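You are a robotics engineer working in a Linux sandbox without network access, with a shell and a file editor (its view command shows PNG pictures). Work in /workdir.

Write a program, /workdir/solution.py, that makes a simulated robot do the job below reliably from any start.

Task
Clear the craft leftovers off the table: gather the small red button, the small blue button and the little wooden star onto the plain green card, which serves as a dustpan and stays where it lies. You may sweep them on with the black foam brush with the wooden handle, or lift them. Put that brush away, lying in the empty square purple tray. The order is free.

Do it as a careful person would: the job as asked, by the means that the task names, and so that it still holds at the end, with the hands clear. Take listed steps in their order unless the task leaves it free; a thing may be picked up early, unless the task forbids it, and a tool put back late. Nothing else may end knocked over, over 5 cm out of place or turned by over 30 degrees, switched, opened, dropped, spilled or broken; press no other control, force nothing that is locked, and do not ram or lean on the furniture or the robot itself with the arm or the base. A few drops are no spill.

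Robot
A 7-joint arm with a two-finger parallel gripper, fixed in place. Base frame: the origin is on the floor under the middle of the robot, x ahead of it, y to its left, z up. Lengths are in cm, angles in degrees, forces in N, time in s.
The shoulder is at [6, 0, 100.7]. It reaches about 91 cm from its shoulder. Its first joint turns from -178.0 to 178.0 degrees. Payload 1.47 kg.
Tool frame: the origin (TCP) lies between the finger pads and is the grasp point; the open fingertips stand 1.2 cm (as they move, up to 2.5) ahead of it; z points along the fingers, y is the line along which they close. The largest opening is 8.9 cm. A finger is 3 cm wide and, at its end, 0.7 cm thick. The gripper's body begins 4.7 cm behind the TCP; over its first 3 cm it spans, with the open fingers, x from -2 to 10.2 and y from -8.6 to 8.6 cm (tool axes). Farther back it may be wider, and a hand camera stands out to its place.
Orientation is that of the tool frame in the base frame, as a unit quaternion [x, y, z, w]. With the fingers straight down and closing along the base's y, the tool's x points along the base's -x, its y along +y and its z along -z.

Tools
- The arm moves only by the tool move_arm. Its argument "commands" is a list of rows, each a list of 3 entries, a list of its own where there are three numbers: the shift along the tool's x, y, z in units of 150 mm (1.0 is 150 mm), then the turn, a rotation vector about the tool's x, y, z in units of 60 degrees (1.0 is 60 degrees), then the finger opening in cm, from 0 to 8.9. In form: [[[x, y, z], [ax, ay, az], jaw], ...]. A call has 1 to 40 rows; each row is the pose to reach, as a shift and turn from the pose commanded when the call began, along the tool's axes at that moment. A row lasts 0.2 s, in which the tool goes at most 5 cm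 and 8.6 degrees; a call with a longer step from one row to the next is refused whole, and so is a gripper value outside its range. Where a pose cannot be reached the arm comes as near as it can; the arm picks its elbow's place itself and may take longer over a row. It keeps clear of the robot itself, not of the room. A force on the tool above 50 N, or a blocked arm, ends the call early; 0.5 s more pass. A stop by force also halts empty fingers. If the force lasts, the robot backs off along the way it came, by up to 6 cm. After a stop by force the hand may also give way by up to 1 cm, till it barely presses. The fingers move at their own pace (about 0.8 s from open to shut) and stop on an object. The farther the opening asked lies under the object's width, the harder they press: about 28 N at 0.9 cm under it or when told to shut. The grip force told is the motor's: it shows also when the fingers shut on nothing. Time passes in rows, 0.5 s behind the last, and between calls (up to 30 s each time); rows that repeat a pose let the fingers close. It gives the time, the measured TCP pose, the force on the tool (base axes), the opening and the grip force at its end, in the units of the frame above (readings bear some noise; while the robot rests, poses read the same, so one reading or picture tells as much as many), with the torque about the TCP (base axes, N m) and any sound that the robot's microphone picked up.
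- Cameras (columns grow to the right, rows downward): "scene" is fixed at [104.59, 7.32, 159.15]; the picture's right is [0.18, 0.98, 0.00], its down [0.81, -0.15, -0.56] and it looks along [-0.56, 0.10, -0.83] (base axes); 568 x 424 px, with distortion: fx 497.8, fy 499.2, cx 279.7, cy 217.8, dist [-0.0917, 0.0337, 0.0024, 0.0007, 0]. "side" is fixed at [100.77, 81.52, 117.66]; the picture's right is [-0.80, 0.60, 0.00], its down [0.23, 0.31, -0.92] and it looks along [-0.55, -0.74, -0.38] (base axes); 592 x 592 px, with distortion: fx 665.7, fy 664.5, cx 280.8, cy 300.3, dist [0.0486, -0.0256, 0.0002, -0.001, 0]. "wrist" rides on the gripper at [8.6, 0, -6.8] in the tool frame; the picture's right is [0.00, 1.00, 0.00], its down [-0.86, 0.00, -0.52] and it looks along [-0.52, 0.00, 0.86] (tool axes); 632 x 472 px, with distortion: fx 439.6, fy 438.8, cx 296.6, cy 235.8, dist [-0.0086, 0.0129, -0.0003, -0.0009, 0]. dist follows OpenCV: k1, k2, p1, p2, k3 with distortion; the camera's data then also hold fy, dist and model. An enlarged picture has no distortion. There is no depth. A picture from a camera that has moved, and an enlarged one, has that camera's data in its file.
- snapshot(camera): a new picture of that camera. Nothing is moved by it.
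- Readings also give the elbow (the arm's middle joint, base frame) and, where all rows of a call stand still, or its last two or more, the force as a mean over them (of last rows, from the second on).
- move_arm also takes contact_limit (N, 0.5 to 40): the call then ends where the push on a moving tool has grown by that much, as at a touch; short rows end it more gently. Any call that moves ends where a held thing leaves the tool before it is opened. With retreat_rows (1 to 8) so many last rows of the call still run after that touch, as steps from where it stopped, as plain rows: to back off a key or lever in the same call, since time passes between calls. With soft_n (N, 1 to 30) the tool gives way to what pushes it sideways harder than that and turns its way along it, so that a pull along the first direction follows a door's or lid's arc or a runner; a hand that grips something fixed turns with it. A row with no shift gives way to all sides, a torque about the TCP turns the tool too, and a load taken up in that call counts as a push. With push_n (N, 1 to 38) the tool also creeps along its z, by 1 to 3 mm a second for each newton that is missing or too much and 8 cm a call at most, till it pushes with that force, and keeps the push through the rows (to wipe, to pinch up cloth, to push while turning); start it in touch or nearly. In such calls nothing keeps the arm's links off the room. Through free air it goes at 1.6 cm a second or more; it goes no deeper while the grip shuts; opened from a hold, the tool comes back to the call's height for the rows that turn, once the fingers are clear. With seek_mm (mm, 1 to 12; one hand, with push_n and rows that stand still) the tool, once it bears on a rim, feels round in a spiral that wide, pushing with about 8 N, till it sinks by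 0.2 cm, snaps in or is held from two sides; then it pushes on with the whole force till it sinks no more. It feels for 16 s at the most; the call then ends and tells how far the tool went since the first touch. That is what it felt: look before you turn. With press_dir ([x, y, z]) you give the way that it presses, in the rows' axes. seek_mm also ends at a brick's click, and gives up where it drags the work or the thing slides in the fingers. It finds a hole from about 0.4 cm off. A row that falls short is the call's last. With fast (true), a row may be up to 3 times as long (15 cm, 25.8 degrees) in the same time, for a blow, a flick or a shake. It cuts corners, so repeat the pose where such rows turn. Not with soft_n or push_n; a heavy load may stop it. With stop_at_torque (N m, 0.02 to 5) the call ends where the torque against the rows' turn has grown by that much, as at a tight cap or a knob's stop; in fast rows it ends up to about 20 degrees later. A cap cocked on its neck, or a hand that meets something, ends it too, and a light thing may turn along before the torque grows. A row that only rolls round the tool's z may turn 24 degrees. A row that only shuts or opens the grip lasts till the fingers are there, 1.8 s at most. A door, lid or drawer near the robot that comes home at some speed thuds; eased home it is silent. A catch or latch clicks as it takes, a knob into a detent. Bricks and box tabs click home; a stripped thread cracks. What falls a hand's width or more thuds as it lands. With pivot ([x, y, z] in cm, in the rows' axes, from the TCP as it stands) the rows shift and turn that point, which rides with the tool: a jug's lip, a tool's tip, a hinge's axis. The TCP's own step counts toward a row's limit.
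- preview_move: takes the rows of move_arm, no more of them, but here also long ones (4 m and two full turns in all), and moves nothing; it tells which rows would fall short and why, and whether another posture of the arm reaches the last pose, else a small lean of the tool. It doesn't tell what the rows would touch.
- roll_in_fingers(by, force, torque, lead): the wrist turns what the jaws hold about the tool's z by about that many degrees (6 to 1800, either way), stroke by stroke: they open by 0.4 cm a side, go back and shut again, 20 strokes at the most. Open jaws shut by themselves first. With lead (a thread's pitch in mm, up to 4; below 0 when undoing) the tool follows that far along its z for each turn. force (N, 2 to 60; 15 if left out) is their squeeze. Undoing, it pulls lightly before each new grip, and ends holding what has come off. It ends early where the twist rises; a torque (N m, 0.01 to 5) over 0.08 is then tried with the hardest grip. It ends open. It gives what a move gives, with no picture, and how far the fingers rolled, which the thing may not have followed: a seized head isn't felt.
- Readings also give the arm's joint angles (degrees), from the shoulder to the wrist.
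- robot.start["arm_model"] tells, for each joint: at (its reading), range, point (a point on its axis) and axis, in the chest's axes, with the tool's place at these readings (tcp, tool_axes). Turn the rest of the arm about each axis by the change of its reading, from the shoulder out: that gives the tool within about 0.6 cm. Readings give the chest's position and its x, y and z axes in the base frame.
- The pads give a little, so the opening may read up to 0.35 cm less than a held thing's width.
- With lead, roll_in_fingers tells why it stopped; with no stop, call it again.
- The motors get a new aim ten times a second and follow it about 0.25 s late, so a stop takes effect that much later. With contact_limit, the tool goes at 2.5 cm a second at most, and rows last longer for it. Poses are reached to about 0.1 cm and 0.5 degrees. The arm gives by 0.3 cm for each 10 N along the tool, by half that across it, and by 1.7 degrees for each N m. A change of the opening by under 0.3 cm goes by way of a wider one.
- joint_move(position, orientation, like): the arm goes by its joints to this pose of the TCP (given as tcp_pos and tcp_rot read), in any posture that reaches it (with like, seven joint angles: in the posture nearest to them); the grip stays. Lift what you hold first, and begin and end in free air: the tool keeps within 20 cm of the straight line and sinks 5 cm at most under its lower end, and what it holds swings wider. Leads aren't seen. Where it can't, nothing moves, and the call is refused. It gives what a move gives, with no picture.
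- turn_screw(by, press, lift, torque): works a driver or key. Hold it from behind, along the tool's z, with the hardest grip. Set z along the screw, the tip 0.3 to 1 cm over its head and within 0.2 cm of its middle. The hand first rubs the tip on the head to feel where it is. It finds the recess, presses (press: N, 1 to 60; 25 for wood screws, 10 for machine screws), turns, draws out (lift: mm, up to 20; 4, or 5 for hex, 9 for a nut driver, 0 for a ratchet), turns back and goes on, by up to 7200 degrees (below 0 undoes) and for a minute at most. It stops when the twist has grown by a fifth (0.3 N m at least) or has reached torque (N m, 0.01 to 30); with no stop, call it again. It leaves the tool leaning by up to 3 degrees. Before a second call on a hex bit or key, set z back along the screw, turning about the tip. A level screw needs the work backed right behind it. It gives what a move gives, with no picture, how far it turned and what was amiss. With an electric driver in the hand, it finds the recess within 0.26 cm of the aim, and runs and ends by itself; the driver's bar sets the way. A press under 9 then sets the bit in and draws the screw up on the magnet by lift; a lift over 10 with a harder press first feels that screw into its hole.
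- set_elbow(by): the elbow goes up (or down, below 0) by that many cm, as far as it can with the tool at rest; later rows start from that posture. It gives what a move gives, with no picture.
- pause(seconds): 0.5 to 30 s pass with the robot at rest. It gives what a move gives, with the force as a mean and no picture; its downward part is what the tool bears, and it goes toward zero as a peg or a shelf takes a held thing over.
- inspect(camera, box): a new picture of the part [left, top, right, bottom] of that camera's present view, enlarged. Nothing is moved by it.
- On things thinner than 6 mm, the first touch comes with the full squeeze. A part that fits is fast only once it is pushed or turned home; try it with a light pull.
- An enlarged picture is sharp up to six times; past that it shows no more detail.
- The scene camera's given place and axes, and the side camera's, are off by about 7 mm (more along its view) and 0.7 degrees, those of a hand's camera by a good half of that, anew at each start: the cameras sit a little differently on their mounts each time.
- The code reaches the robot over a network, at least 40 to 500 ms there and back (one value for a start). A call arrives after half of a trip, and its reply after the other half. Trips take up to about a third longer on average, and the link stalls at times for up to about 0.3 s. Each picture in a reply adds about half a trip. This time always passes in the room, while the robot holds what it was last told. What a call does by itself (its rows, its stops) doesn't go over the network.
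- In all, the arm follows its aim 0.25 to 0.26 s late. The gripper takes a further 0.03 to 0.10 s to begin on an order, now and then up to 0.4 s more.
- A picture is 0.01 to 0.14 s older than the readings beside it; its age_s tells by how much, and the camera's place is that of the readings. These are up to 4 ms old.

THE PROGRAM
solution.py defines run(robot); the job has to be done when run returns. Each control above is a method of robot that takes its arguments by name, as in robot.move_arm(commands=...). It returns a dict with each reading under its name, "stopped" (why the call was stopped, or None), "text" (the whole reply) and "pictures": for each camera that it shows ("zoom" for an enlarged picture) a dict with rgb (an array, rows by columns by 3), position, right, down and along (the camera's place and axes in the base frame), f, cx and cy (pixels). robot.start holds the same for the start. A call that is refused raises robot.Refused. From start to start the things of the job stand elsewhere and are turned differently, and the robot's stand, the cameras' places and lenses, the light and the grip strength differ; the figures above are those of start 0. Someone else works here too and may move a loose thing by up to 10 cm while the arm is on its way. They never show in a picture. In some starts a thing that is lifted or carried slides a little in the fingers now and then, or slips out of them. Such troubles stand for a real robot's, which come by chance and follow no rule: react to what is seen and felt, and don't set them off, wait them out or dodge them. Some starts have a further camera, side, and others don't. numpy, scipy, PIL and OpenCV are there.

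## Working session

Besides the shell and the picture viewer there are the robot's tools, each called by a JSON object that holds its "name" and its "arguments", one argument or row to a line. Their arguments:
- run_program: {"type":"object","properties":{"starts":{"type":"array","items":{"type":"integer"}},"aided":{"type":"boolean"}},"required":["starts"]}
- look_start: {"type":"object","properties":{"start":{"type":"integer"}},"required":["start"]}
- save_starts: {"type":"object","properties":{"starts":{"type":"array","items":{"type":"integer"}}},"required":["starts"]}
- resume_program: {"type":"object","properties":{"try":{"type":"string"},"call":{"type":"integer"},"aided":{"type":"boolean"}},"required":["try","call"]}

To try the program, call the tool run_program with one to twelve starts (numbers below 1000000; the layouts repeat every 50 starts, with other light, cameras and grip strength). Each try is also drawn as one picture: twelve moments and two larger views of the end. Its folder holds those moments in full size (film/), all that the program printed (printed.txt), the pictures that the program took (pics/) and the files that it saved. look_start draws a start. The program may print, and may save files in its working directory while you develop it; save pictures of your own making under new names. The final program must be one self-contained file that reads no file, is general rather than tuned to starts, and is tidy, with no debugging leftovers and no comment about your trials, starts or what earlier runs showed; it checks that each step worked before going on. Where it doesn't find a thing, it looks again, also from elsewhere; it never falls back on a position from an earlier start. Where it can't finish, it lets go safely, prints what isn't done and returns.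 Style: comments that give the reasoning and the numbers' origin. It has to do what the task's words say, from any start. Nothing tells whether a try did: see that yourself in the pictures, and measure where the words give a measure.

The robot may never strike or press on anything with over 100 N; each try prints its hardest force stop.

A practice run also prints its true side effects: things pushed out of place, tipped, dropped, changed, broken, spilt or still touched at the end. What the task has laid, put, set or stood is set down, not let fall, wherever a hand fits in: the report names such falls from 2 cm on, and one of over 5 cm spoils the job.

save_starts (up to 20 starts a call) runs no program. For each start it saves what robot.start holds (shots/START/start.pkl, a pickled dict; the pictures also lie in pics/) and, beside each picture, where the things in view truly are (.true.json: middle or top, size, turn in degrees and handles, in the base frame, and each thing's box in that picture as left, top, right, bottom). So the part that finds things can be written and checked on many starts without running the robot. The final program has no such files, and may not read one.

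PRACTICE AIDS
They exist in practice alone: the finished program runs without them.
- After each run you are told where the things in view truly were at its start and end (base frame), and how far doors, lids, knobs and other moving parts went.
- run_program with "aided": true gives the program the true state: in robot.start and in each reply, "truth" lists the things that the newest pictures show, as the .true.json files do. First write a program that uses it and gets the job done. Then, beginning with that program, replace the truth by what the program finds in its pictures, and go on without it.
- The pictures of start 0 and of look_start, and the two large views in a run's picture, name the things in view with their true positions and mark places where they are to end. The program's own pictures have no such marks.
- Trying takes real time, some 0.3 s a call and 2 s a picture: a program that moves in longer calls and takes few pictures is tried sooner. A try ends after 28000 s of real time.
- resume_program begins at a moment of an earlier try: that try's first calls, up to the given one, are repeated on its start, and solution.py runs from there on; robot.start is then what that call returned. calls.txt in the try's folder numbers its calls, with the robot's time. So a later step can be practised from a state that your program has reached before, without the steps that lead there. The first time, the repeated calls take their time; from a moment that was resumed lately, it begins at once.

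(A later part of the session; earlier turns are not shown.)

```bash
cd /workdir && sed -n 700,1100p solution.py
```

```text
        pose = leaning_to_reach(lambda lean: Pose.over(xy, self.table + 2.5, outward(xy), lean, [0, 0, 2.5], gap),
                                (0, 0), 0)
        if pose is None:
            raise Setback("the card is out of reach")
        self.travel(pose, gap)
        above = np.inf
        for _ in range(4):  # a real surface stops the hand twice at the same height
            before, above = above, self.feel_down(0, beyond=2.5)
            if self.arm.reading["stopped"] and abs(above - before) < 0.1:
                self.table += above
                dbg("table", self.table)  # DBG
                return
            self.go(self.arm.pose.shifted([0, 0, 0.4]))
        raise Setback("the table was not felt where the pictures show it")

    def calibrate(self):
        """The mount's error of 0.4 cm would land a finger on a piece; it shows when the hand turns."""
        for _ in range(3):
            views = [self.locate(CARD)]
            card = self.seen[CARD]
            views += [self.look_at(card.xy, height, twist) for height, twist in ((7, -80), (18, 0), (7, 80))]
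            if all(self.recognise(view, CARD) for view in views):
                mount, misfit = measure_mount(views, card, self.table)
                dbg("mount", mount, misfit)  # DBG
                if misfit < 0.08:
                    self.mount = mount
                    return
        print("The camera's mount could not be measured; going on with it as given.")

    # ---- room for the fingers

    def free_room(self, view, xy, without):
        """A function that tells how far places round `xy` are from other things and the table's edge."""
        chart = Chart(view.camera, xy, self.table + 0.2, 9, 0.1)
        taken = chart.of(view.clear & ~view.ground) > 0.5
        taken = cv2.morphologyEx(taken.astype(np.uint8), cv2.MORPH_OPEN, np.ones((3, 3))) > 0  # wood grain
        inward, distance = self.edge
        taken |= chart.places @ inward < distance  # the card may hang over the edge, and tip under a load
        if TRAY in self.seen:  # its wall has the colour of its floor
            depth = self.seen[TRAY].margin(TRAY, chart.places)
            taken |= (depth > 0) & (depth < TRAY_WALL)
        local = turned(chart.places - self.seen[without].xy, -self.seen[without].yaw)
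        if without is BRUSH:
            taken &= (np.abs(local[..., 1]) > 0.9) | (np.abs(local[..., 0]) > 6.5)
        else:
            taken &= np.linalg.norm(local, axis=-1) > without.radius + 0.4
        room = chart.cell * cv2.distanceTransform((~taken).astype(np.uint8), cv2.DIST_L2, 5)
        return lambda places: chart.read(room, places)

    @staticmethod
    def merit(pose, thing, room):
        """Room for the fingers counts up to 0.7 cm; then an upright hand and an easy wrist."""
        clearance = room(pose.to_base(finger_ends(opening_for(thing), width_of(thing)))[:, :2])
        return (min(clearance.min(), 0.7) - (clearance == 0).mean() - 0.02 * np.linalg.norm(pose.lean)
                - 0.001 * abs(pose.yaw - outward(pose.position)))

    # ---- picking up

    def piece_grasps(self, piece):
        """Pinches round the piece. Both tips must reach the table, so the hand leans along them only."""
        sighting, opening = self.seen[piece], opening_for(piece)
        ahead, level = outward(sighting.xy), self.table + self.level_at(sighting.xy)

        def pinch(yaw, offset):
            def pose_for(lean):
                # Leaning, the pads come down to the piece only near their low corner. It is held where
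                # their edge has risen by 0.08, and no nearer to the corner than the hand's scatter.
                from_corner = np.clip(0.08 / np.tan(np.radians(max(lean[0], 0.1))), 0.25, FINGER_WIDTH / 2)
                point = [from_corner - FINGER_WIDTH / 2, 0, fingertip(opening)]
                return Pose.over(sighting.xy + offset * unit(yaw), level, yaw, lean, point, opening)
            return leaning_to_reach(pose_for, (0, 0), 0, HOVER_HEIGHT)

        for yaw in ahead + np.arange(-MAX_TWIST, MAX_TWIST + 1, 5):
            pose = pinch(yaw, 0.0)
            if pose and piece is STAR and pose.lean[0] < 8:
                # One point on one pad and two on the other: the star cannot turn.
                pose = pinch(yaw + wrapped(sighting.yaw + 90 - yaw, 36), 0.0)
            elif pose and piece is STAR:
                # A corner takes one point only: go across two, 0.39 off the middle, towards the third.
                yaw += wrapped(sighting.yaw - yaw, 36)
                pose = pinch(yaw, 0.39 if abs(wrapped(sighting.yaw - yaw, 72)) < 18 else -0.39)
            if pose:
                yield pose

    def brush_grasps(self):
        """Pinches across the handle, between the head and the handle's middle, where it balances."""
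        brush, opening = self.seen[BRUSH], opening_for(BRUSH)
        ahead, level = outward(brush.xy), self.table + self.level_at(brush.xy)
        yaw = ahead + wrapped(brush.yaw - ahead, 180)
        for along in (0.5, 1.2, 1.9, 2.6):
            xy = brush.to_base([along, 0])
            pose = leaning_to_reach(
                lambda lean: Pose.over(xy, level, yaw, lean, [0, 0, fingertip(opening) - 0.3], opening),
                (0, 0), ahead - yaw, HOVER_HEIGHT)
            if pose:
                yield pose

    def best_grasp(self, thing, view):
        room = self.free_room(view, self.seen[thing].xy, without=thing)
        poses = list(self.brush_grasps() if thing is BRUSH else self.piece_grasps(thing))
        if not poses:
            raise Setback("it lies out of reach")
        return max(poses, key=lambda pose: self.merit(pose, thing, room)
                   - sum(0.4 for yaw in self.failed[thing] if abs(wrapped(pose.yaw - yaw, 180)) < 25))

    def hover(self, thing, view):
        """Brings the open fingers above the thing, as a last look from there shows it."""
        for _ in range(4):
            planned, grasp = self.seen[thing], self.best_grasp(thing, view)
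            self.travel(grasp.shifted([0, 0, HOVER_HEIGHT]), opening_for(thing))
            view = self.look()
            in_view = self.recognise(view, thing)
            if not in_view:
                view = self.locate(thing)
            shift, turn = self.seen[thing].xy - planned.xy, self.seen[thing].yaw - planned.yaw
            dbg("hover", thing.name, self.seen[thing], shift, grasp)  # DBG
            if np.linalg.norm(shift) < 0.6 and (not thing.period or abs(wrapped(turn, thing.period)) < 8):
                grasp = grasp.shifted([*shift, 0])
                if not in_view:  # the hand went off to look from elsewhere
                    self.travel(grasp.shifted([0, 0, HOVER_HEIGHT]), opening_for(thing))
                return grasp
        raise Setback("it was never in the same place twice")

    def pick_up(self, thing, view):
        grasp = self.hover(thing, view)
        sighting = self.seen[thing]
        level = self.level_at(sighting.xy)
        self.go(grasp.shifted([0, 0, 1.3]), step=2.0)
        above = self.feel_down(level)
        if above > 0.22:
            above = self.feel_down(level)
        dbg("touch", above, self.arm.measured.position - grasp.position)  # DBG
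        # In the fingers' shadow a thing may be hard to make out; then the shut fingers will tell.
        if self.recognise(self.look(), thing) and np.linalg.norm(self.seen[thing].xy - sighting.xy) > 0.7:
            raise Setback("it is no longer between the fingers")
        # Stopping high means a finger stands on something. If it does so from two sides already,
        # that something is what the thing lies on.
        if above > 0.22 and len(self.failed[thing]) < 2:
            self.failed[thing].append(grasp.yaw)
            raise Setback(f"a finger stopped {above:.1f} cm above the ground")
        # The tips stay on the ground as they shut: any higher, they could ride up a piece's rim.
        self.go(self.arm.pose, jaw=width_of(thing) - SQUEEZE, rest=3)
        dbg("shut", self.arm.gap, self.arm.reading["gripper_force"], self.height())  # DBG
        gap, force = self.arm.gap, self.arm.reading["gripper_force"]
        if force < LEAST_GRIP or gap > width_of(thing) + 0.4:
            self.failed[thing].append(grasp.yaw)
            self.go(self.arm.pose, jaw=opening_for(thing), rest=2)
            raise Setback(f"the fingers shut to {gap:.1f} cm with {force:.0f} N, and so not on it")
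        hand, ground = self.arm.measured, self.table + level
        point = hand.to_tool([*sighting.xy, ground + thing.level]) * [1, 0, 1]  # the jaws centre it
        underside = hand.to_tool([[*xy, ground] for xy in sighting.to_base(footprint(thing))])
        self.grip = Grip(thing, point, underside, sighting.yaw - hand.yaw, self.arm.pose)

    # ---- setting down

    def holding_over(self, xy, yaw):
        """The held thing on the ground at `xy`, leaning as it was picked up if the reach allows."""
        level = self.table + self.level_at(xy)
        return leaning_to_reach(lambda lean: Pose.over(xy, level, yaw, lean, self.grip.point, self.arm.gap),
                                self.arm.pose.lean, outward(xy) - yaw, CLEAR_HEIGHT)

    def card_landings(self, room):
        """Ways to lay the held piece on a spot that also leaves room for those still to come."""
        card = self.seen[CARD]
        spots = card.to_base(grid(np.linspace(-3, 3, 9), np.linspace(-1.8, 1.8, 7)))
        # Slack is counted up to 0.65: what is left to the card's edge, or beyond a finger's room.
        # The fingers fit in where a piece's middle is 1.45 from another's rim, or 2.7 from its middle.
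        slack = np.minimum(card.margin(CARD, spots) - STAR.radius, room(spots) - 1.45)
        to_come = 1 + sum(1 for piece in PIECES if piece is not self.grip.thing and not self.in_place(piece))
        choices = np.array(list(combinations(range(len(spots)), to_come)))
        least = np.minimum(slack[choices].min(1), 0.65)
        for a, b in combinations(choices.T, 2):
            least = np.minimum(least, np.linalg.norm(spots[a] - spots[b], axis=1) - 2.7)
        off_middle = np.linalg.norm(spots[choices] - card.xy, axis=2).sum(1)
        xy = spots[choices[np.argmax(least - 0.01 * off_middle), 0]]
        return [self.holding_over(xy, outward(xy) + twist) for twist in range(-MAX_TWIST, MAX_TWIST + 1, 10)]

    def tray_landings(self):
        """Ways to lay the brush on a diagonal; 0.4 towards its narrow end leaves 2 cm at both ends."""
        tray, landings = self.seen[TRAY], []
        ahead = outward(tray.xy)
        for diagonal in tray.yaw + np.arange(45, 360, 90):
            twist = wrapped(diagonal - self.grip.twist - ahead)
            if abs(twist) < MAX_TWIST:
                landings.append(self.holding_over(tray.xy + 0.4 * unit(diagonal), ahead + twist))
        return landings

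    def set_down(self, view):
        """Lays the held thing in its place, which `view` showed just before it was picked up."""
        thing, hand = self.grip.thing, self.arm.pose
        target = place_for(thing)
        room = self.free_room(view, self.seen[target].xy, without=thing)
        landings = [pose for pose in (self.tray_landings() if thing is BRUSH else self.card_landings(room)) if pose]
        if not landings:
            raise Setback(f"the {target.name} is out of reach")
        # Best with room for the fingers, the thing as level as it lay, and the least turning.
        pose = max(landings, key=lambda p: (0 if thing is BRUSH else self.merit(p, thing, room))
                   - 1.3 * np.ptp(self.grip.heights(p)) - 0.002 * abs(p.yaw - hand.yaw))
        dbg("land", self.seen[target], pose.to_base(self.grip.point), pose)  # DBG
        self.carry(pose)
        # From this low only a part of the place is in view: enough to tell that it has gone. If the
        # same doubt comes up twice, the thing is laid anyway and the look afterwards decides.
        agreement = self.look().agreement(target, self.seen[target], self.table)
        dbg("agreement", agreement, self.height())  # DBG
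        if agreement < 0.7 and thing not in self.doubted:
            self.doubted.add(thing)
            raise Setback(f"the {target.name} is no longer where it was")
        self.release()

    def release(self):
        """Lowers what is held till it rests, and only then opens, just enough to come away."""
        thing = self.grip.thing
        xy = self.arm.pose.to_base(self.grip.point)[:2]
        level = self.level_at(xy)
        # A thing that has tipped in the fingers touches early; a firmer push lays it level.
        if self.feel_down(level) > 0.25 and self.holds():
            self.feel_down(level, force=7.0)
        dbg("release", self.height() - level, self.arm.gap, self.arm.reading["gripper_force"])  # DBG
        self.seen[thing] = replace(self.seen[thing], xy=xy)
        self.grip = None
        self.arm.move(self.arm.pose.shifted([0, 0, 0.1]))  # tips off the ground: opening must not drag it
        self.arm.move(self.arm.pose, jaw=width_of(thing) + 0.9, rest=2)
        self.rise()

    # ---- checking

    def in_place(self, thing):
        """By the latest sightings: wholly inside the tray's wall, or wholly on the card."""
        if thing not in self.seen or place_for(thing) not in self.seen:
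            return False
        place = place_for(thing)
        margin = self.seen[place].margin(place, self.seen[thing].to_base(footprint(thing))).min()
        return margin > 0.15 + (TRAY_WALL if place is TRAY else 0)  # sightings are good to 0.15

    def confirm(self, things):
        """Looks at the card or the tray again, and tells which of its things are not in place."""
        view = self.locate(place_for(things[0]))
        found = [thing for thing in things
                 if self.recognise(view, thing) or self.attempt(thing.name, self.locate, thing)]
        for thing in things: dbg("confirm", thing.name, self.seen.get(thing), self.in_place(thing))  # DBG
        return [thing for thing in things if not (thing in found and self.in_place(thing))]

    # ---- the whole job

    def put_away(self, thing):
        place_view = self.locate(place_for(thing))  # now, as a full hand stays too low to see all of it
        view = self.locate(thing)
        if not self.in_place(thing):
            self.pick_up(thing, view)
            self.set_down(place_view)
        if self.confirm([thing]):
            raise Setback("it does not lie where it should")

    def last_check(self):
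        """What was done early may have been moved since."""
        self.left = self.confirm([BRUSH]) + self.confirm(PIECES)
        self.finished = not self.left

    def free_hand(self):
        """Puts whatever is still held back where it was taken, and lifts the hand clear."""
        try:
            if self.holds():
                with suppress(Setback):  # with the way barred, it is set down on the spot
                    self.carry(self.grip.source)
            if self.holds():
                self.release()
            self.grip = None
            if self.table is not None:
                self.rise()
        except (Setback, self.robot.Refused) as setback:
            print(f"The hand could not be lifted: {setback}.")

    def attempt(self, subject, step, *arguments):
        """Runs a step and tells whether it worked. If not, the hand is left empty and clear."""
        try:
            step(*arguments)
            return True
        except (Setback, self.robot.Refused) as setback:
            print(f"Setback ({subject}): {setback}.")
            self.free_hand()
            return False

    def work(self):
        self.attempt("unfolding", self.arm.unfold, SURVEYS[0][0])
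        if not any(self.attempt("getting ready", self.get_bearings) for _ in range(3)):
            return
        for _ in range(ROUNDS):
            self.left = [thing for thing in self.left if not self.attempt(thing.name, self.put_away, thing)]
            if not self.left:
                self.attempt("last check", self.last_check)
            if self.finished:
                return


def run(robot):
    job = Job(robot)
    job.work()
    if job.finished:
        print("Done: both buttons and the star lie on the card, and the brush lies in the tray.")
    else:
        print("Not done:", ", ".join(thing.name for thing in job.left) or "the last check")
```

```bash
cd /workdir && cat runs/019_start2/printed.txt; cut -c1-330 runs/019_start2/dbg.txt | grep -v '^look' | head -70; echo; cat runs/019_start211/printed.txt; cut -c1-400 runs/019_start211/dbg.txt | grep -v '^look'
```

```text
Setback (brush): it slipped out of the fingers.
Setback (brush): a finger stopped 0.9 cm above the ground.
Setback (brush): a finger stopped 1.0 cm above the ground.
Setback (brush): the fingers shut to 0.4 cm with 0 N, and so not on it.
Setback (brush): the fingers shut to 0.6 cm with 0 N, and so not on it.
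Setback (brush): the fingers shut to 0.5 cm with 0 N, and so not on it.
Not done: brush
bearings 77.0 {'card': (xy=([45.79, 29.41]), yaw=93.0, fit=0.97, shown=1.0), 'tray': (xy=([ 50.6 , -35.44]), yaw=76.0, fit=0.97, shown=1.0), 'brush': (xy=([59.19, -5.98]), yaw=347.0, fit=0.87, shown=1.0), 'red button': (xy=([67.53, 14.7 ]), yaw=0.0, fit=0.93, shown=1.0), 'blue button': (xy=([63.29, 24.73]), yaw=0.0, fit=0.92, sh
table 76.01
mount [-0.07 -0.69  1.17  0.19  0.35 -0.15] 0.02
edge (([1., 0.]), (44.20))
hover brush (xy=([59.7 , -6.06]), yaw=347.5, fit=0.87, shown=1.0) [-0.12  0.03] (([62.35, -6.65, 78.56]), yaw=(-12.49), lean=([0., 0.]))
touch -0.01 [ 0.13  0.01 -0.02]
not recognised brush []
shut 0.83 20.9 -0.00
land (xy=([ 51.25, -35.45]), yaw=76.0, fit=0.97, shown=1.0) [ 51.6  -35.24  76.83] (([ 53.87, -33.87,  78.89]), yaw=(31.21), lean=([ 0.03, -0.04]))
slip clock: 80.5; tcp_pos: [55.66, -27.44, 80.29]; tcp_rot: [0.98, 0.17, 0.0, -0.00]; contact_force: [-1.8, -2.0, 0.3]; torque: [0.23, -0.16, 0.03]; finger_gap: 0.39; gripper_force: 0.2; joint angles: [-36.2, 30.5, 8.2, 104.0, -5.6, 46.0, -45.0]; elbow: [22.04, -11.14, 123.52]; joints allow a turn about the tool's z of: [260.0, 
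hover red button (xy=([68.36, 14.58]), yaw=0.0, fit=0.95, shown=1.0) [ 0.08 -0.01] (([68.28, 14.59, 78.5 ]), yaw=(13.18), lean=([0., 0.]))
touch -0.03 [ 0.26  0.22 -0.03]
shut 2.14 8.1 -0.03
land (xy=([46.66, 29.41]), yaw=93.0, fit=0.98, shown=1.0) [46.22 26.39 76.25] (([46.48, 26.4 , 78.56]), yaw=(3.26), lean=([0.05, 0.04]))
agreement 0.98 0.71
release -0.00 2.14 7.7
confirm red button (xy=([46.31, 26.56]), yaw=0.0, fit=0.94, shown=1.0) True
hover blue button (xy=([64.13, 24.59]), yaw=0.0, fit=0.95, shown=1.0) [-0.02 -0.03] (([64.15, 24.61, 78.5 ]), yaw=(22.94), lean=([0., 0.]))
touch -0.03 [-0.    0.05 -0.03]
shut 2.2 8.3 -0.03
land (xy=([46.65, 29.43]), yaw=93.0, fit=0.98, shown=1.0) [46.65 29.43 76.25] (([46.65, 29.47, 78.55]), yaw=(85.89), lean=([ 0.01, -0.03]))
agreement 0.97 0.75
release -0.00 2.2 9.2
confirm blue button (xy=([46.64, 29.44]), yaw=0.0, fit=0.95, shown=1.0) True
hover star (xy=([46.07,  8.26]), yaw=54.0, fit=0.80, shown=1.0) [ 0.03 -0.02] (([46.04,  8.28, 78.5 ]), yaw=(-1.24e-14), lean=([0., 0.]))
touch -0.01 [-0.02  0.09 -0.01]
shut 2.23 10.5 -0.02
land (xy=([46.67, 29.43]), yaw=93.0, fit=0.97, shown=1.0) [46.51 32.42 76.23] (([46.52, 32.43, 78.56]), yaw=(8.67), lean=([-0.09, -0.04]))
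agreement 0.98 0.90
release 0.06 2.23 11.1
confirm star (xy=([46.38, 32.52]), yaw=63.0, fit=0.85, shown=1.0) True
hover brush (xy=([ 50.63, -26.82]), yaw=332.5, fit=0.87, shown=0.99) [-0.02  0.05] (([ 51.1 , -27.09,  78.56]), yaw=(-26.49), lean=([0., 0.]))
touch 0.90 [ 0.08 -0.05  0.9 ]
not recognised brush [(xy=([ 50.66, -26.85]), yaw=333.5, fit=0.83, shown=0.84)]
hover brush (xy=([ 50.71, -26.89]), yaw=333.5, fit=0.85, shown=0.99) [ 0.04 -0.09] (([ 51.11, -27.02,  78.56]), yaw=(-27.00), lean=([0., 0.]))
touch 0.96 [0.06 0.   0.96]
hover brush (xy=([ 50.62, -26.85]), yaw=333.5, fit=0.86, shown=0.97) [-0.05 -0.05] (([ 51.12, -27.02,  78.56]), yaw=(-27.00), lean=([0., 0.]))
touch 0.95 [ 0.09 -0.07  0.95]
not recognised brush [(xy=([ 50.6 , -26.85]), yaw=333.5, fit=0.82, shown=0.84)]
shut 0.4 0.0 0.97
hover brush (xy=([ 50.69, -26.86]), yaw=333.0, fit=0.85, shown=0.99) [-0.01 -0.01] (([ 51.15, -27.08,  78.56]), yaw=(-26.99), lean=([0., 0.]))
touch 0.93 [ 0.09 -0.08  0.94]
not recognised brush [(xy=([ 50.63, -26.81]), yaw=333.5, fit=0.82, shown=0.84)]
shut 0.59 0.0 0.98
hover brush (xy=([ 50.59, -26.78]), yaw=333.5, fit=0.86, shown=0.99) [-0.04  0.04] (([ 51.08, -27.05,  78.56]), yaw=(-27.0), lean=([0., 0.]))
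touch 0.90 [ 0.05 -0.05  0.91]
shut 0.45 0.1 0.95

Setback (blue button): it slipped out of the fingers.
Setback (blue button): it slipped out of the fingers.
Done: both buttons and the star lie on the card, and the brush lies in the tray.
bearings 76.5 {'card': (xy=([57.43, 17.67]), yaw=39.5, fit=0.96, shown=1.0), 'tray': (xy=([ 62.05, -30.53]), yaw=64.0, fit=0.98, shown=0.85), 'brush': (xy=([ 73.96, -13.99]), yaw=81.0, fit=0.84, shown=1.0), 'red button': (xy=([65.02,  7.84]), yaw=0.0, fit=0.92, shown=1.0), 'blue button': (xy=([64.97, 11.43]), yaw=0.0, fit=0.87, shown=1.0), 'star': (xy=([70.27, 43.78]), yaw=39.5, fit=0.77, shown=1.
table 76.02
mount [-0.04  0.17  0.51  0.49 -0.14  0.43] 0.02
edge (([1., 0.]), (49.36))
hover brush (xy=([ 74.04, -14.09]), yaw=80.0, fit=0.85, shown=1.0) [-0.07  0.04] (([ 74.19, -13.63,  78.57]), yaw=(-99.0), lean=([0., 0.]))
touch -0.03 [-0.   -0.02 -0.03]
not recognised brush []
shut 0.79 9.4 0.00
land (xy=([ 61.75, -30.46]), yaw=63.5, fit=0.98, shown=1.0) [ 61.62 -30.08  76.82] (([ 61.46, -29.62,  78.89]), yaw=(-70.74), lean=([-0.06, -0.02]))
agreement 0.97 1.95
release 0.00 0.79 11.4
confirm brush (xy=([ 61.6 , -30.13]), yaw=109.0, fit=0.88, shown=1.0) True
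hover red button (xy=([65.33,  8.05]), yaw=0.0, fit=0.93, shown=1.0) [0.03 0.05] (([65.29,  8.  , 78.51]), yaw=(87.68), lean=([0., 0.]))
touch -0.02 [ 0.03 -0.02 -0.01]
shut 2.22 10.3 -0.01
land (xy=([57.36, 17.76]), yaw=38.5, fit=0.95, shown=1.0) [56.34 15.42 76.24] (([56.34, 15.42, 78.56]), yaw=(87.03), lean=([-0.08, -0.  ]))
agreement 0.93 0.85
release -0.01 2.22 10.4
confirm red button (xy=([56.33, 15.38]), yaw=0.0, fit=0.92, shown=1.0) True
hover blue button (xy=([64.95, 11.33]), yaw=0.0, fit=0.91, shown=1.0) [0.05 0.03] (([64.9 , 11.29, 78.51]), yaw=(10.85), lean=([0., 0.]))
touch -0.04 [ 0.04 -0.02 -0.04]
shut 2.16 11.3 -0.04
land (xy=([57.41, 17.71]), yaw=38.5, fit=0.95, shown=1.0) [56.67 18.65 76.27] (([56.67, 18.66, 78.56]), yaw=(80.20), lean=([ 0.02, -0.01]))
slip clock: 127.6; tcp_pos: [57.84, 17.8, 79.39]; tcp_rot: [0.81, 0.57, 0.00, 0.0]; contact_force: [-0.5, 0.1, -0.3]; torque: [-0.03, -0.04, -0.03]; finger_gap: 1.79; gripper_force: 0.0; joint angles: [-7.0, 31.2, 28.3, 109.3, -20.5, 44.1, -38.0]; elbow: [25.1, -0.03, 123.21]; joints allow a turn about the tool's z of: [260.0, -160.0]; chest position: [0.01, 0.01, 100.7]; chest axes: [[1.0, 0.0, 0
hover star (xy=([70.68, 43.85]), yaw=41.0, fit=0.87, shown=1.0) [0.11 0.08] (([71.11, 44.24, 78.87]), yaw=(40.5), lean=([20.,  0.]))
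touch -0.03 [ 0.13 -0.1  -0.03]
not recognised star []
shut 2.34 13.5 -0.02
land (xy=([57.42, 17.71]), yaw=38.5, fit=0.95, shown=1.0) [58.01 18.18 76.25] (([58.6 , 18.66, 78.92]), yaw=(39.26), lean=([20.05,  0.02]))
agreement 0.96 0.70
release 0.01 2.34 13.3
confirm star (xy=([57.98, 18.09]), yaw=39.5, fit=0.86, shown=1.0) True
hover blue button (xy=([61.69, 14.09]), yaw=0.0, fit=0.91, shown=1.0) [ 0.16 -0.08] (([61.52, 14.17, 78.51]), yaw=(14.31), lean=([0., 0.]))
touch -0.02 [ 0.06  0.05 -0.01]
shut 2.14 10.5 -0.00
land (xy=([57.43, 17.7 ]), yaw=38.5, fit=0.95, shown=1.0) [59.03 20.51 76.22] (([59.06, 20.57, 78.56]), yaw=(61.14), lean=([0.03, 0.02]))
slip clock: 171.1; tcp_pos: [59.02, 20.37, 79.29]; tcp_rot: [0.86, 0.50, -0.00, 0.00]; contact_force: [-0.1, 0.0, -0.6]; torque: [0.02, 0.02, 0.02]; finger_gap: 1.87; gripper_force: 0.1; joint angles: [-6.0, 35.7, 30.9, 103.3, -24.1, 47.7, -23.9]; elbow: [26.88, 0.43, 122.04]; joints allow a turn about the tool's z of: [250.0, -170.0]; chest position: [0.01, -0.0, 100.7]; chest axes: [[1.0, 0.0, 0
confirm blue button (xy=([58.86, 19.84]), yaw=0.0, fit=0.95, shown=1.0) True
confirm brush (xy=([ 61.56, -30.13]), yaw=109.0, fit=0.88, shown=1.0) True
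confirm red button (xy=([56.32, 15.43]), yaw=0.0, fit=0.91, shown=1.0) True
confirm blue button (xy=([58.82, 19.91]), yaw=0.0, fit=0.94, shown=1.0) True
confirm star (xy=([57.84, 18.12]), yaw=39.5, fit=0.85, shown=1.0) True
```

View /workdir/runs/019_start2/film.png

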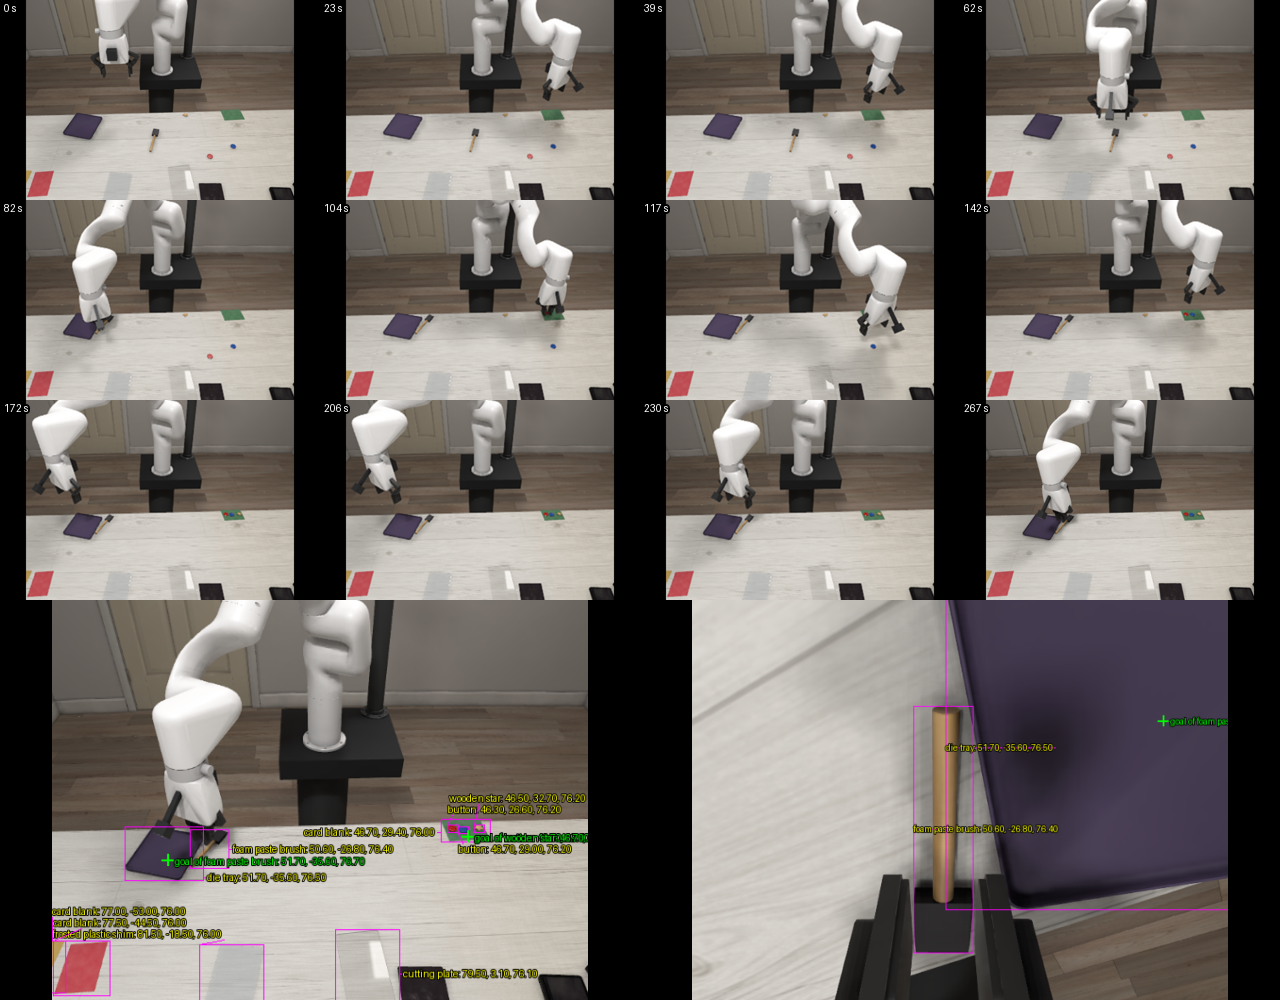

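View /workdir/runs/019_start211/film.png

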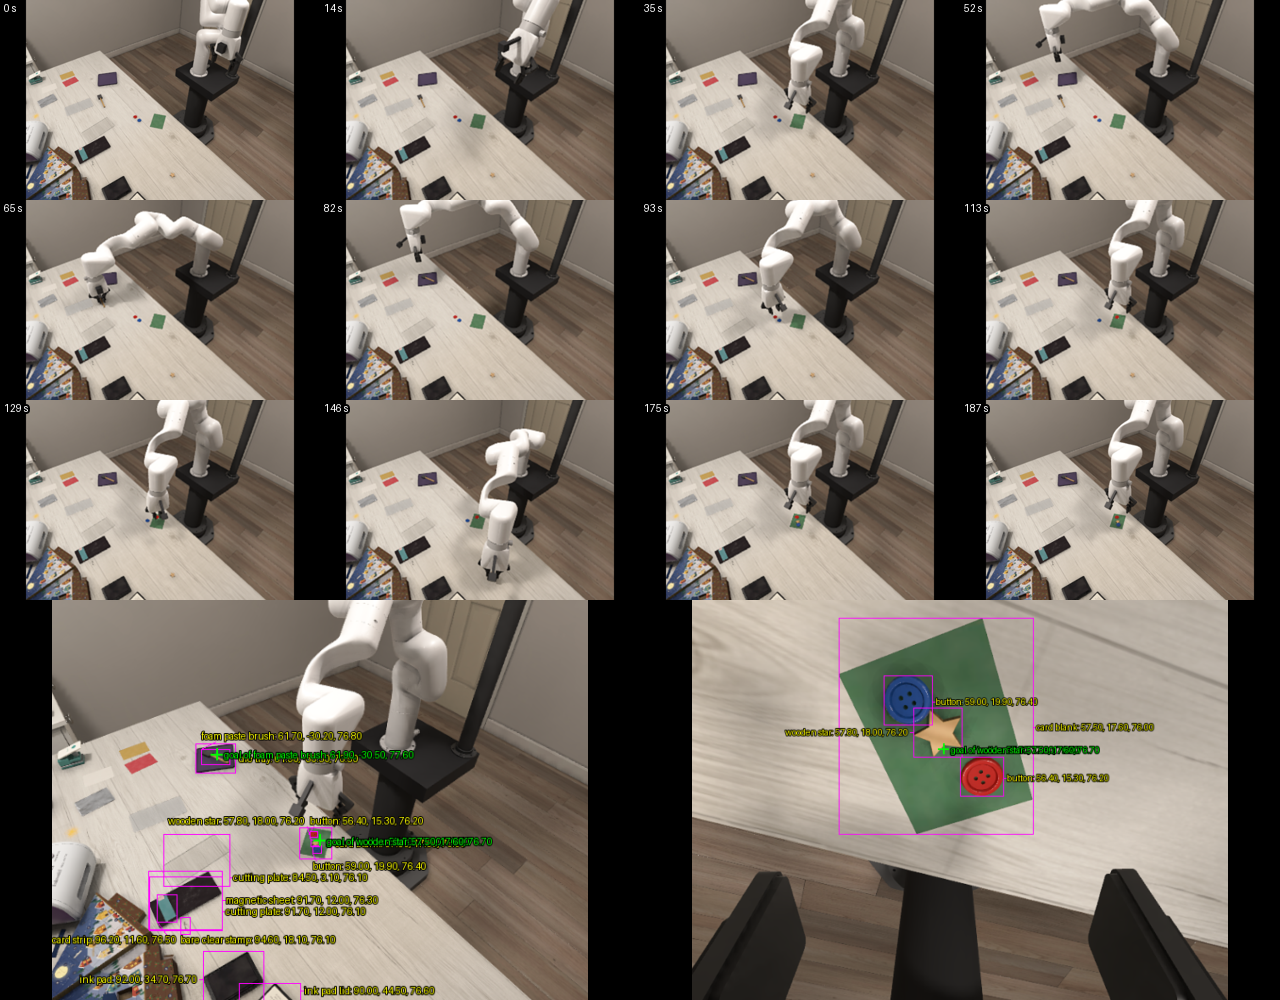

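```bash
cd /workdir && for d in runs/*/; do n=$(grep -c -i 'slip' $d/printed.txt 2>/dev/null); [ "$n" != "0" ] && [ -n "$n" ] && echo "$d $(grep -i slip $d/printed.txt | tr '\n' ' ')"; done; echo; for s in 7 212 8; do echo == $s; grep -v '^look' runs/019_start$s/dbg.txt | cut -c1-200 | grep -E 'hover|shut|land|slip|confirm'; done; cat dev/inject_far.py
```

```text
runs/011_start2/ Setback (star): it slipped out of the fingers. 
runs/011_start7/ Setback (red button): it slipped out of the fingers. 
runs/011_start8/ Setback (brush): it slipped out of the fingers. 
runs/014_start8/ Setback (star): it slipped out of the fingers. 
runs/018_start7/   setback it slipped out of the fingers 
runs/019_start2/ Setback (brush): it slipped out of the fingers. 
runs/019_start211/ Setback (blue button): it slipped out of the fingers. Setback (blue button): it slipped out of the fingers. 
runs/019_start212/ Setback (star): it slipped out of the fingers. 
runs/019_start7/ Setback (star): it slipped out of the fingers. 

== 7
hover brush (xy=([58.81, -9.65]), yaw=301.5, fit=0.83, shown=0.96) [0.05 0.02] (([ 60.12, -11.88,  78.55]), yaw=(-58.50), lean=([0., 0.]))
shut 0.81 6.7 -0.01
land (xy=([ 56.75, -25.17]), yaw=50.0, fit=0.98, shown=1.0) [ 56.78 -25.56  76.83] (([ 57.  , -28.15,  78.88]), yaw=(-85.06), lean=([-0.01,  0.05]))
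confirm brush (xy=([ 56.68, -25.38]), yaw=275.0, fit=0.90, shown=1.0) True
hover red button (xy=([58.53, -0.  ]), yaw=0.0, fit=0.94, shown=1.0) [0.02 0.09] (([58.51, -0.09, 78.5 ]), yaw=(59.89), lean=([0., 0.]))
shut 2.2 6.3 -0.02
land (xy=([54.04,  8.14]), yaw=-1.0, fit=0.95, shown=1.0) [51.77  6.98 76.23] (([51.75,  6.95, 78.55]), yaw=(58.66), lean=([0.  , 0.03]))
confirm red button (xy=([51.75,  6.81]), yaw=0.0, fit=0.93, shown=1.0) True
hover blue button (xy=([67.59, 16.24]), yaw=0.0, fit=0.92, shown=1.0) [0.08 0.03] (([67.51, 16.21, 78.5 ]), yaw=(14.76), lean=([0., 0.]))
shut 2.18 6.1 -0.02
land (xy=([54.03,  8.19]), yaw=-1.0, fit=0.95, shown=1.0) [54.05  9.39 76.24] (([54.07,  9.41, 78.55]), yaw=(41.05), lean=([-0.02, -0.07]))
confirm blue button (xy=([53.93,  9.45]), yaw=0.0, fit=0.92, shown=1.0) True
hover star (xy=([68.21, 21.6 ]), yaw=50.5, fit=0.89, shown=1.0) [0.02 0.03] (([68.18, 21.56, 78.5 ]), yaw=(32.99), lean=([0., 0.]))
shut 2.25 7.3 -0.03
land (xy=([54.06,  8.21]), yaw=-1.0, fit=0.95, shown=1.0) [56.29  6.97 76.25] (([56.26,  6.99, 78.55]), yaw=(-32.10), lean=([0., 0.]))
slip clock: 161.1; tcp_pos: [62.23, 14.25, 79.41]; tcp_rot: [1.0, 0.00, 0.0, -0.00]; contact_force: [0.6, 0.1, 0.1]; torque: [0.01, 0.07, 0.0]; finger_gap: 1.87; gripper_force: 0.0; joint angles: [4.5
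hover star (xy=([63.47, 15.61]), yaw=26.0, fit=0.83, shown=1.0) [0.04 0.04] (([63.43, 15.58, 78.5 ]), yaw=(8.99), lean=([0., 0.]))
shut 2.26 6.4 -0.01
land (xy=([54.04,  8.2 ]), yaw=-1.0, fit=0.95, shown=1.0) [56.27  6.96 76.23] (([56.25,  6.97, 78.55]), yaw=(-32.11), lean=([-0.09,  0.01]))
confirm star (xy=([56.11,  6.85]), yaw=57.5, fit=0.86, shown=1.0) True
confirm brush (xy=([ 56.73, -25.39]), yaw=275.0, fit=0.88, shown=1.0) True
confirm red button (xy=([51.79,  6.84]), yaw=0.0, fit=0.93, shown=1.0) True
confirm blue button (xy=([53.94,  9.45]), yaw=0.0, fit=0.92, shown=1.0) True
confirm star (xy=([56.11,  6.89]), yaw=57.5, fit=0.86, shown=1.0) True
== 212
hover brush (xy=([ 53.54, -15.6 ]), yaw=42.0, fit=0.87, shown=0.99) [0.12 0.07] (([ 55.35, -13.93,  78.55]), yaw=(42.0), lean=([0., 0.]))
shut 0.83 8.6 0.00
land (xy=([ 69.54, -32.15]), yaw=-2.0, fit=0.98, shown=1.0) [ 69.83 -31.87  76.84] (([ 71.58, -30.05,  78.98]), yaw=(42.94), lean=([ 1.32, -3.71]))
confirm brush (xy=([ 69.78, -31.83]), yaw=43.0, fit=0.88, shown=1.0) True
hover red button (xy=([72.76, 16.01]), yaw=0.0, fit=0.95, shown=1.0) [0.04 0.03] (([72.72, 15.98, 78.5 ]), yaw=(13.46), lean=([0., 0.]))
shut 2.17 8.5 -0.01
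land (xy=([68.99,  6.4 ]), yaw=151.5, fit=0.96, shown=1.0) [70.39  4.28 76.23] (([70.38,  4.27, 78.55]), yaw=(13.79), lean=([0., 0.]))
confirm red button (xy=([70.32,  4.3 ]), yaw=0.0, fit=0.91, shown=1.0) True
hover blue button (xy=([61.28, 10.41]), yaw=0.0, fit=0.93, shown=1.0) [0.04 0.04] (([61.23, 10.38, 78.5 ]), yaw=(10.63), lean=([0., 0.]))
shut 2.2 7.1 -0.01
land (xy=([68.98,  6.42]), yaw=151.5, fit=0.96, shown=1.0) [69.55  7.47 76.23] (([69.56,  7.44, 78.55]), yaw=(-73.29), lean=([0., 0.]))
confirm blue button (xy=([69.47,  7.6 ]), yaw=0.0, fit=0.93, shown=1.0) True
hover star (xy=([69.81, 35.17]), yaw=5.5, fit=0.86, shown=1.0) [ 0.01 -0.01] (([69.86, 35.23, 78.64]), yaw=(41.5), lean=([6., 0.]))
shut 2.34 11.0 -0.02
land (xy=([68.98,  6.4 ]), yaw=151.5, fit=0.96, shown=1.0) [66.43  6.41 76.24] (([66.57,  6.45, 78.69]), yaw=(16.05), lean=([5.94, 0.  ]))
slip clock: 204.8; tcp_pos: [66.55, 6.48, 79.36]; tcp_rot: [0.98, 0.14, 0.05, -0.00]; contact_force: [-0.3, -0.1, -0.4]; torque: [-0.01, -0.01, -0.03]; finger_gap: 1.89; gripper_force: 0.0; joint angl
hover star (xy=([66.99, 12.35]), yaw=42.0, fit=0.83, shown=1.0) [0.06 0.02] (([66.93, 12.34, 78.5 ]), yaw=(22.99), lean=([0., 0.]))
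shut 2.25 8.3 -0.00
land (xy=([69.01,  6.36]), yaw=151.5, fit=0.96, shown=1.0) [66.46  6.37 76.21] (([66.46,  6.37, 78.55]), yaw=(16.01), lean=([ 0.03, -0.01]))
confirm star (xy=([66.46,  6.27]), yaw=34.5, fit=0.83, shown=1.0) True
confirm brush (xy=([ 69.76, -31.86]), yaw=43.0, fit=0.87, shown=1.0) True
confirm red button (xy=([70.18,  4.47]), yaw=0.0, fit=0.92, shown=1.0) True
confirm blue button (xy=([69.33,  7.76]), yaw=0.0, fit=0.93, shown=1.0) True
confirm star (xy=([66.45,  6.26]), yaw=35.0, fit=0.84, shown=1.0) True
== 8
hover brush (xy=([67.81, 13.51]), yaw=173.0, fit=0.86, shown=1.0) [ 4.85 -2.98] (([62.46, 16.55, 78.57]), yaw=(-6.99), lean=([0., 0.]))
hover brush (xy=([67.84, 13.54]), yaw=173.0, fit=0.84, shown=1.0) [0.03 0.03] (([67.32, 13.57, 78.57]), yaw=(-7.00), lean=([0., 0.]))
shut 0.84 20.3 -0.02
land (xy=([ 61.36, -16.36]), yaw=86.0, fit=0.97, shown=1.0) [ 61.09 -16.06  76.85] (([ 60.79, -15.7 ,  78.9 ]), yaw=(-49.10), lean=([ 0.  , -0.04]))
confirm brush (xy=([ 61.1 , -16.09]), yaw=130.5, fit=0.85, shown=1.0) True
hover red button (xy=([68.08, -1.49]), yaw=0.0, fit=0.95, shown=1.0) [ 0.05 -0.  ] (([68.03, -1.49, 78.51]), yaw=(-1.37), lean=([0., 0.]))
shut 2.21 7.5 -0.01
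land (xy=([50.31,  6.07]), yaw=126.0, fit=0.96, shown=1.0) [52.6   4.96 76.24] (([52.71,  4.97, 78.56]), yaw=(6.07), lean=([0.04, 0.04]))
confirm red button (xy=([52.54,  5.01]), yaw=0.0, fit=0.92, shown=1.0) True
hover blue button (xy=([52.88, 26.85]), yaw=0.0, fit=0.93, shown=1.0) [0.06 0.03] (([52.82, 26.82, 78.51]), yaw=(29.80), lean=([0., 0.]))
shut 2.21 7.6 -0.04
land (xy=([50.33,  5.99]), yaw=126.0, fit=0.96, shown=1.0) [49.36  5.28 76.26] (([49.39,  5.28, 78.57]), yaw=(-3.05), lean=([ 0.1 , -0.03]))
confirm blue button (xy=([49.21,  5.28]), yaw=0.0, fit=0.93, shown=1.0) True
hover star (xy=([47.64, 47.46]), yaw=45.0, fit=0.87, shown=1.0) [ 0.01 -0.04] (([47.63, 47.5 , 78.51]), yaw=(27.00), lean=([0., 0.]))
shut 2.27 7.7 -0.03
land (xy=([50.37,  6.03]), yaw=126.0, fit=0.96, shown=1.0) [50.02  8.55 76.26] (([50.02,  8.51, 78.56]), yaw=(90.99), lean=([-0.09,  0.02]))
confirm star (xy=([49.98,  8.5 ]), yaw=37.0, fit=0.85, shown=1.0) True
confirm brush (xy=([ 61.15, -16.08]), yaw=131.0, fit=0.85, shown=1.0) True
confirm red button (xy=([52.54,  5.04]), yaw=0.0, fit=0.92, shown=1.0) True
confirm blue button (xy=([49.18,  5.27]), yaw=0.0, fit=0.93, shown=1.0) True
confirm star (xy=([50.02,  8.47]), yaw=37.0, fit=0.85, shown=1.0) True


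# ---- staging (development only): lay the brush far out and crosswise, then try to fetch it
def run(robot):
    job = Job(robot)
    job.arm.unfold(SURVEYS[0][0])
    job.get_bearings()
    for r, off in ((74, 90), (76, 90), (78, 90), (80, 90), (79, 55), (81, 0)):
        ok = False
        for _ in range(2):
            try:
                job.pick_up(BRUSH, job.locate(BRUSH)); 
                job.go(job.at_height(job.arm.pose, 1.9), step=0.5); ok = True; break
            except Setback as e:
                print("  setback", e); job.free_hand()
        print("pick at r", round(float(np.linalg.norm(job.seen[BRUSH].xy - SHOULDER[:2])), 1), "lean", job.arm.pose.lean.round(), ok)
        job.failed[BRUSH] = []
        if not ok: return
        xy = SHOULDER[:2] + r * unit(-32)
        yaw = -32 + wrapped(off - job.grip.twist, 180)
        if abs(yaw - job.arm.pose.yaw) > 170: yaw += 180 * np.sign(job.arm.pose.yaw - yaw)
        level = job.table
        pose = leaning_to_reach(lambda lean: Pose.over(xy, level, yaw, lean, job.grip.point, job.arm.gap), (0, 0), -32 - yaw, 2)
        job.carry(pose); job.release()
    print(job.attempt("brush", job.put_away, BRUSH))
```

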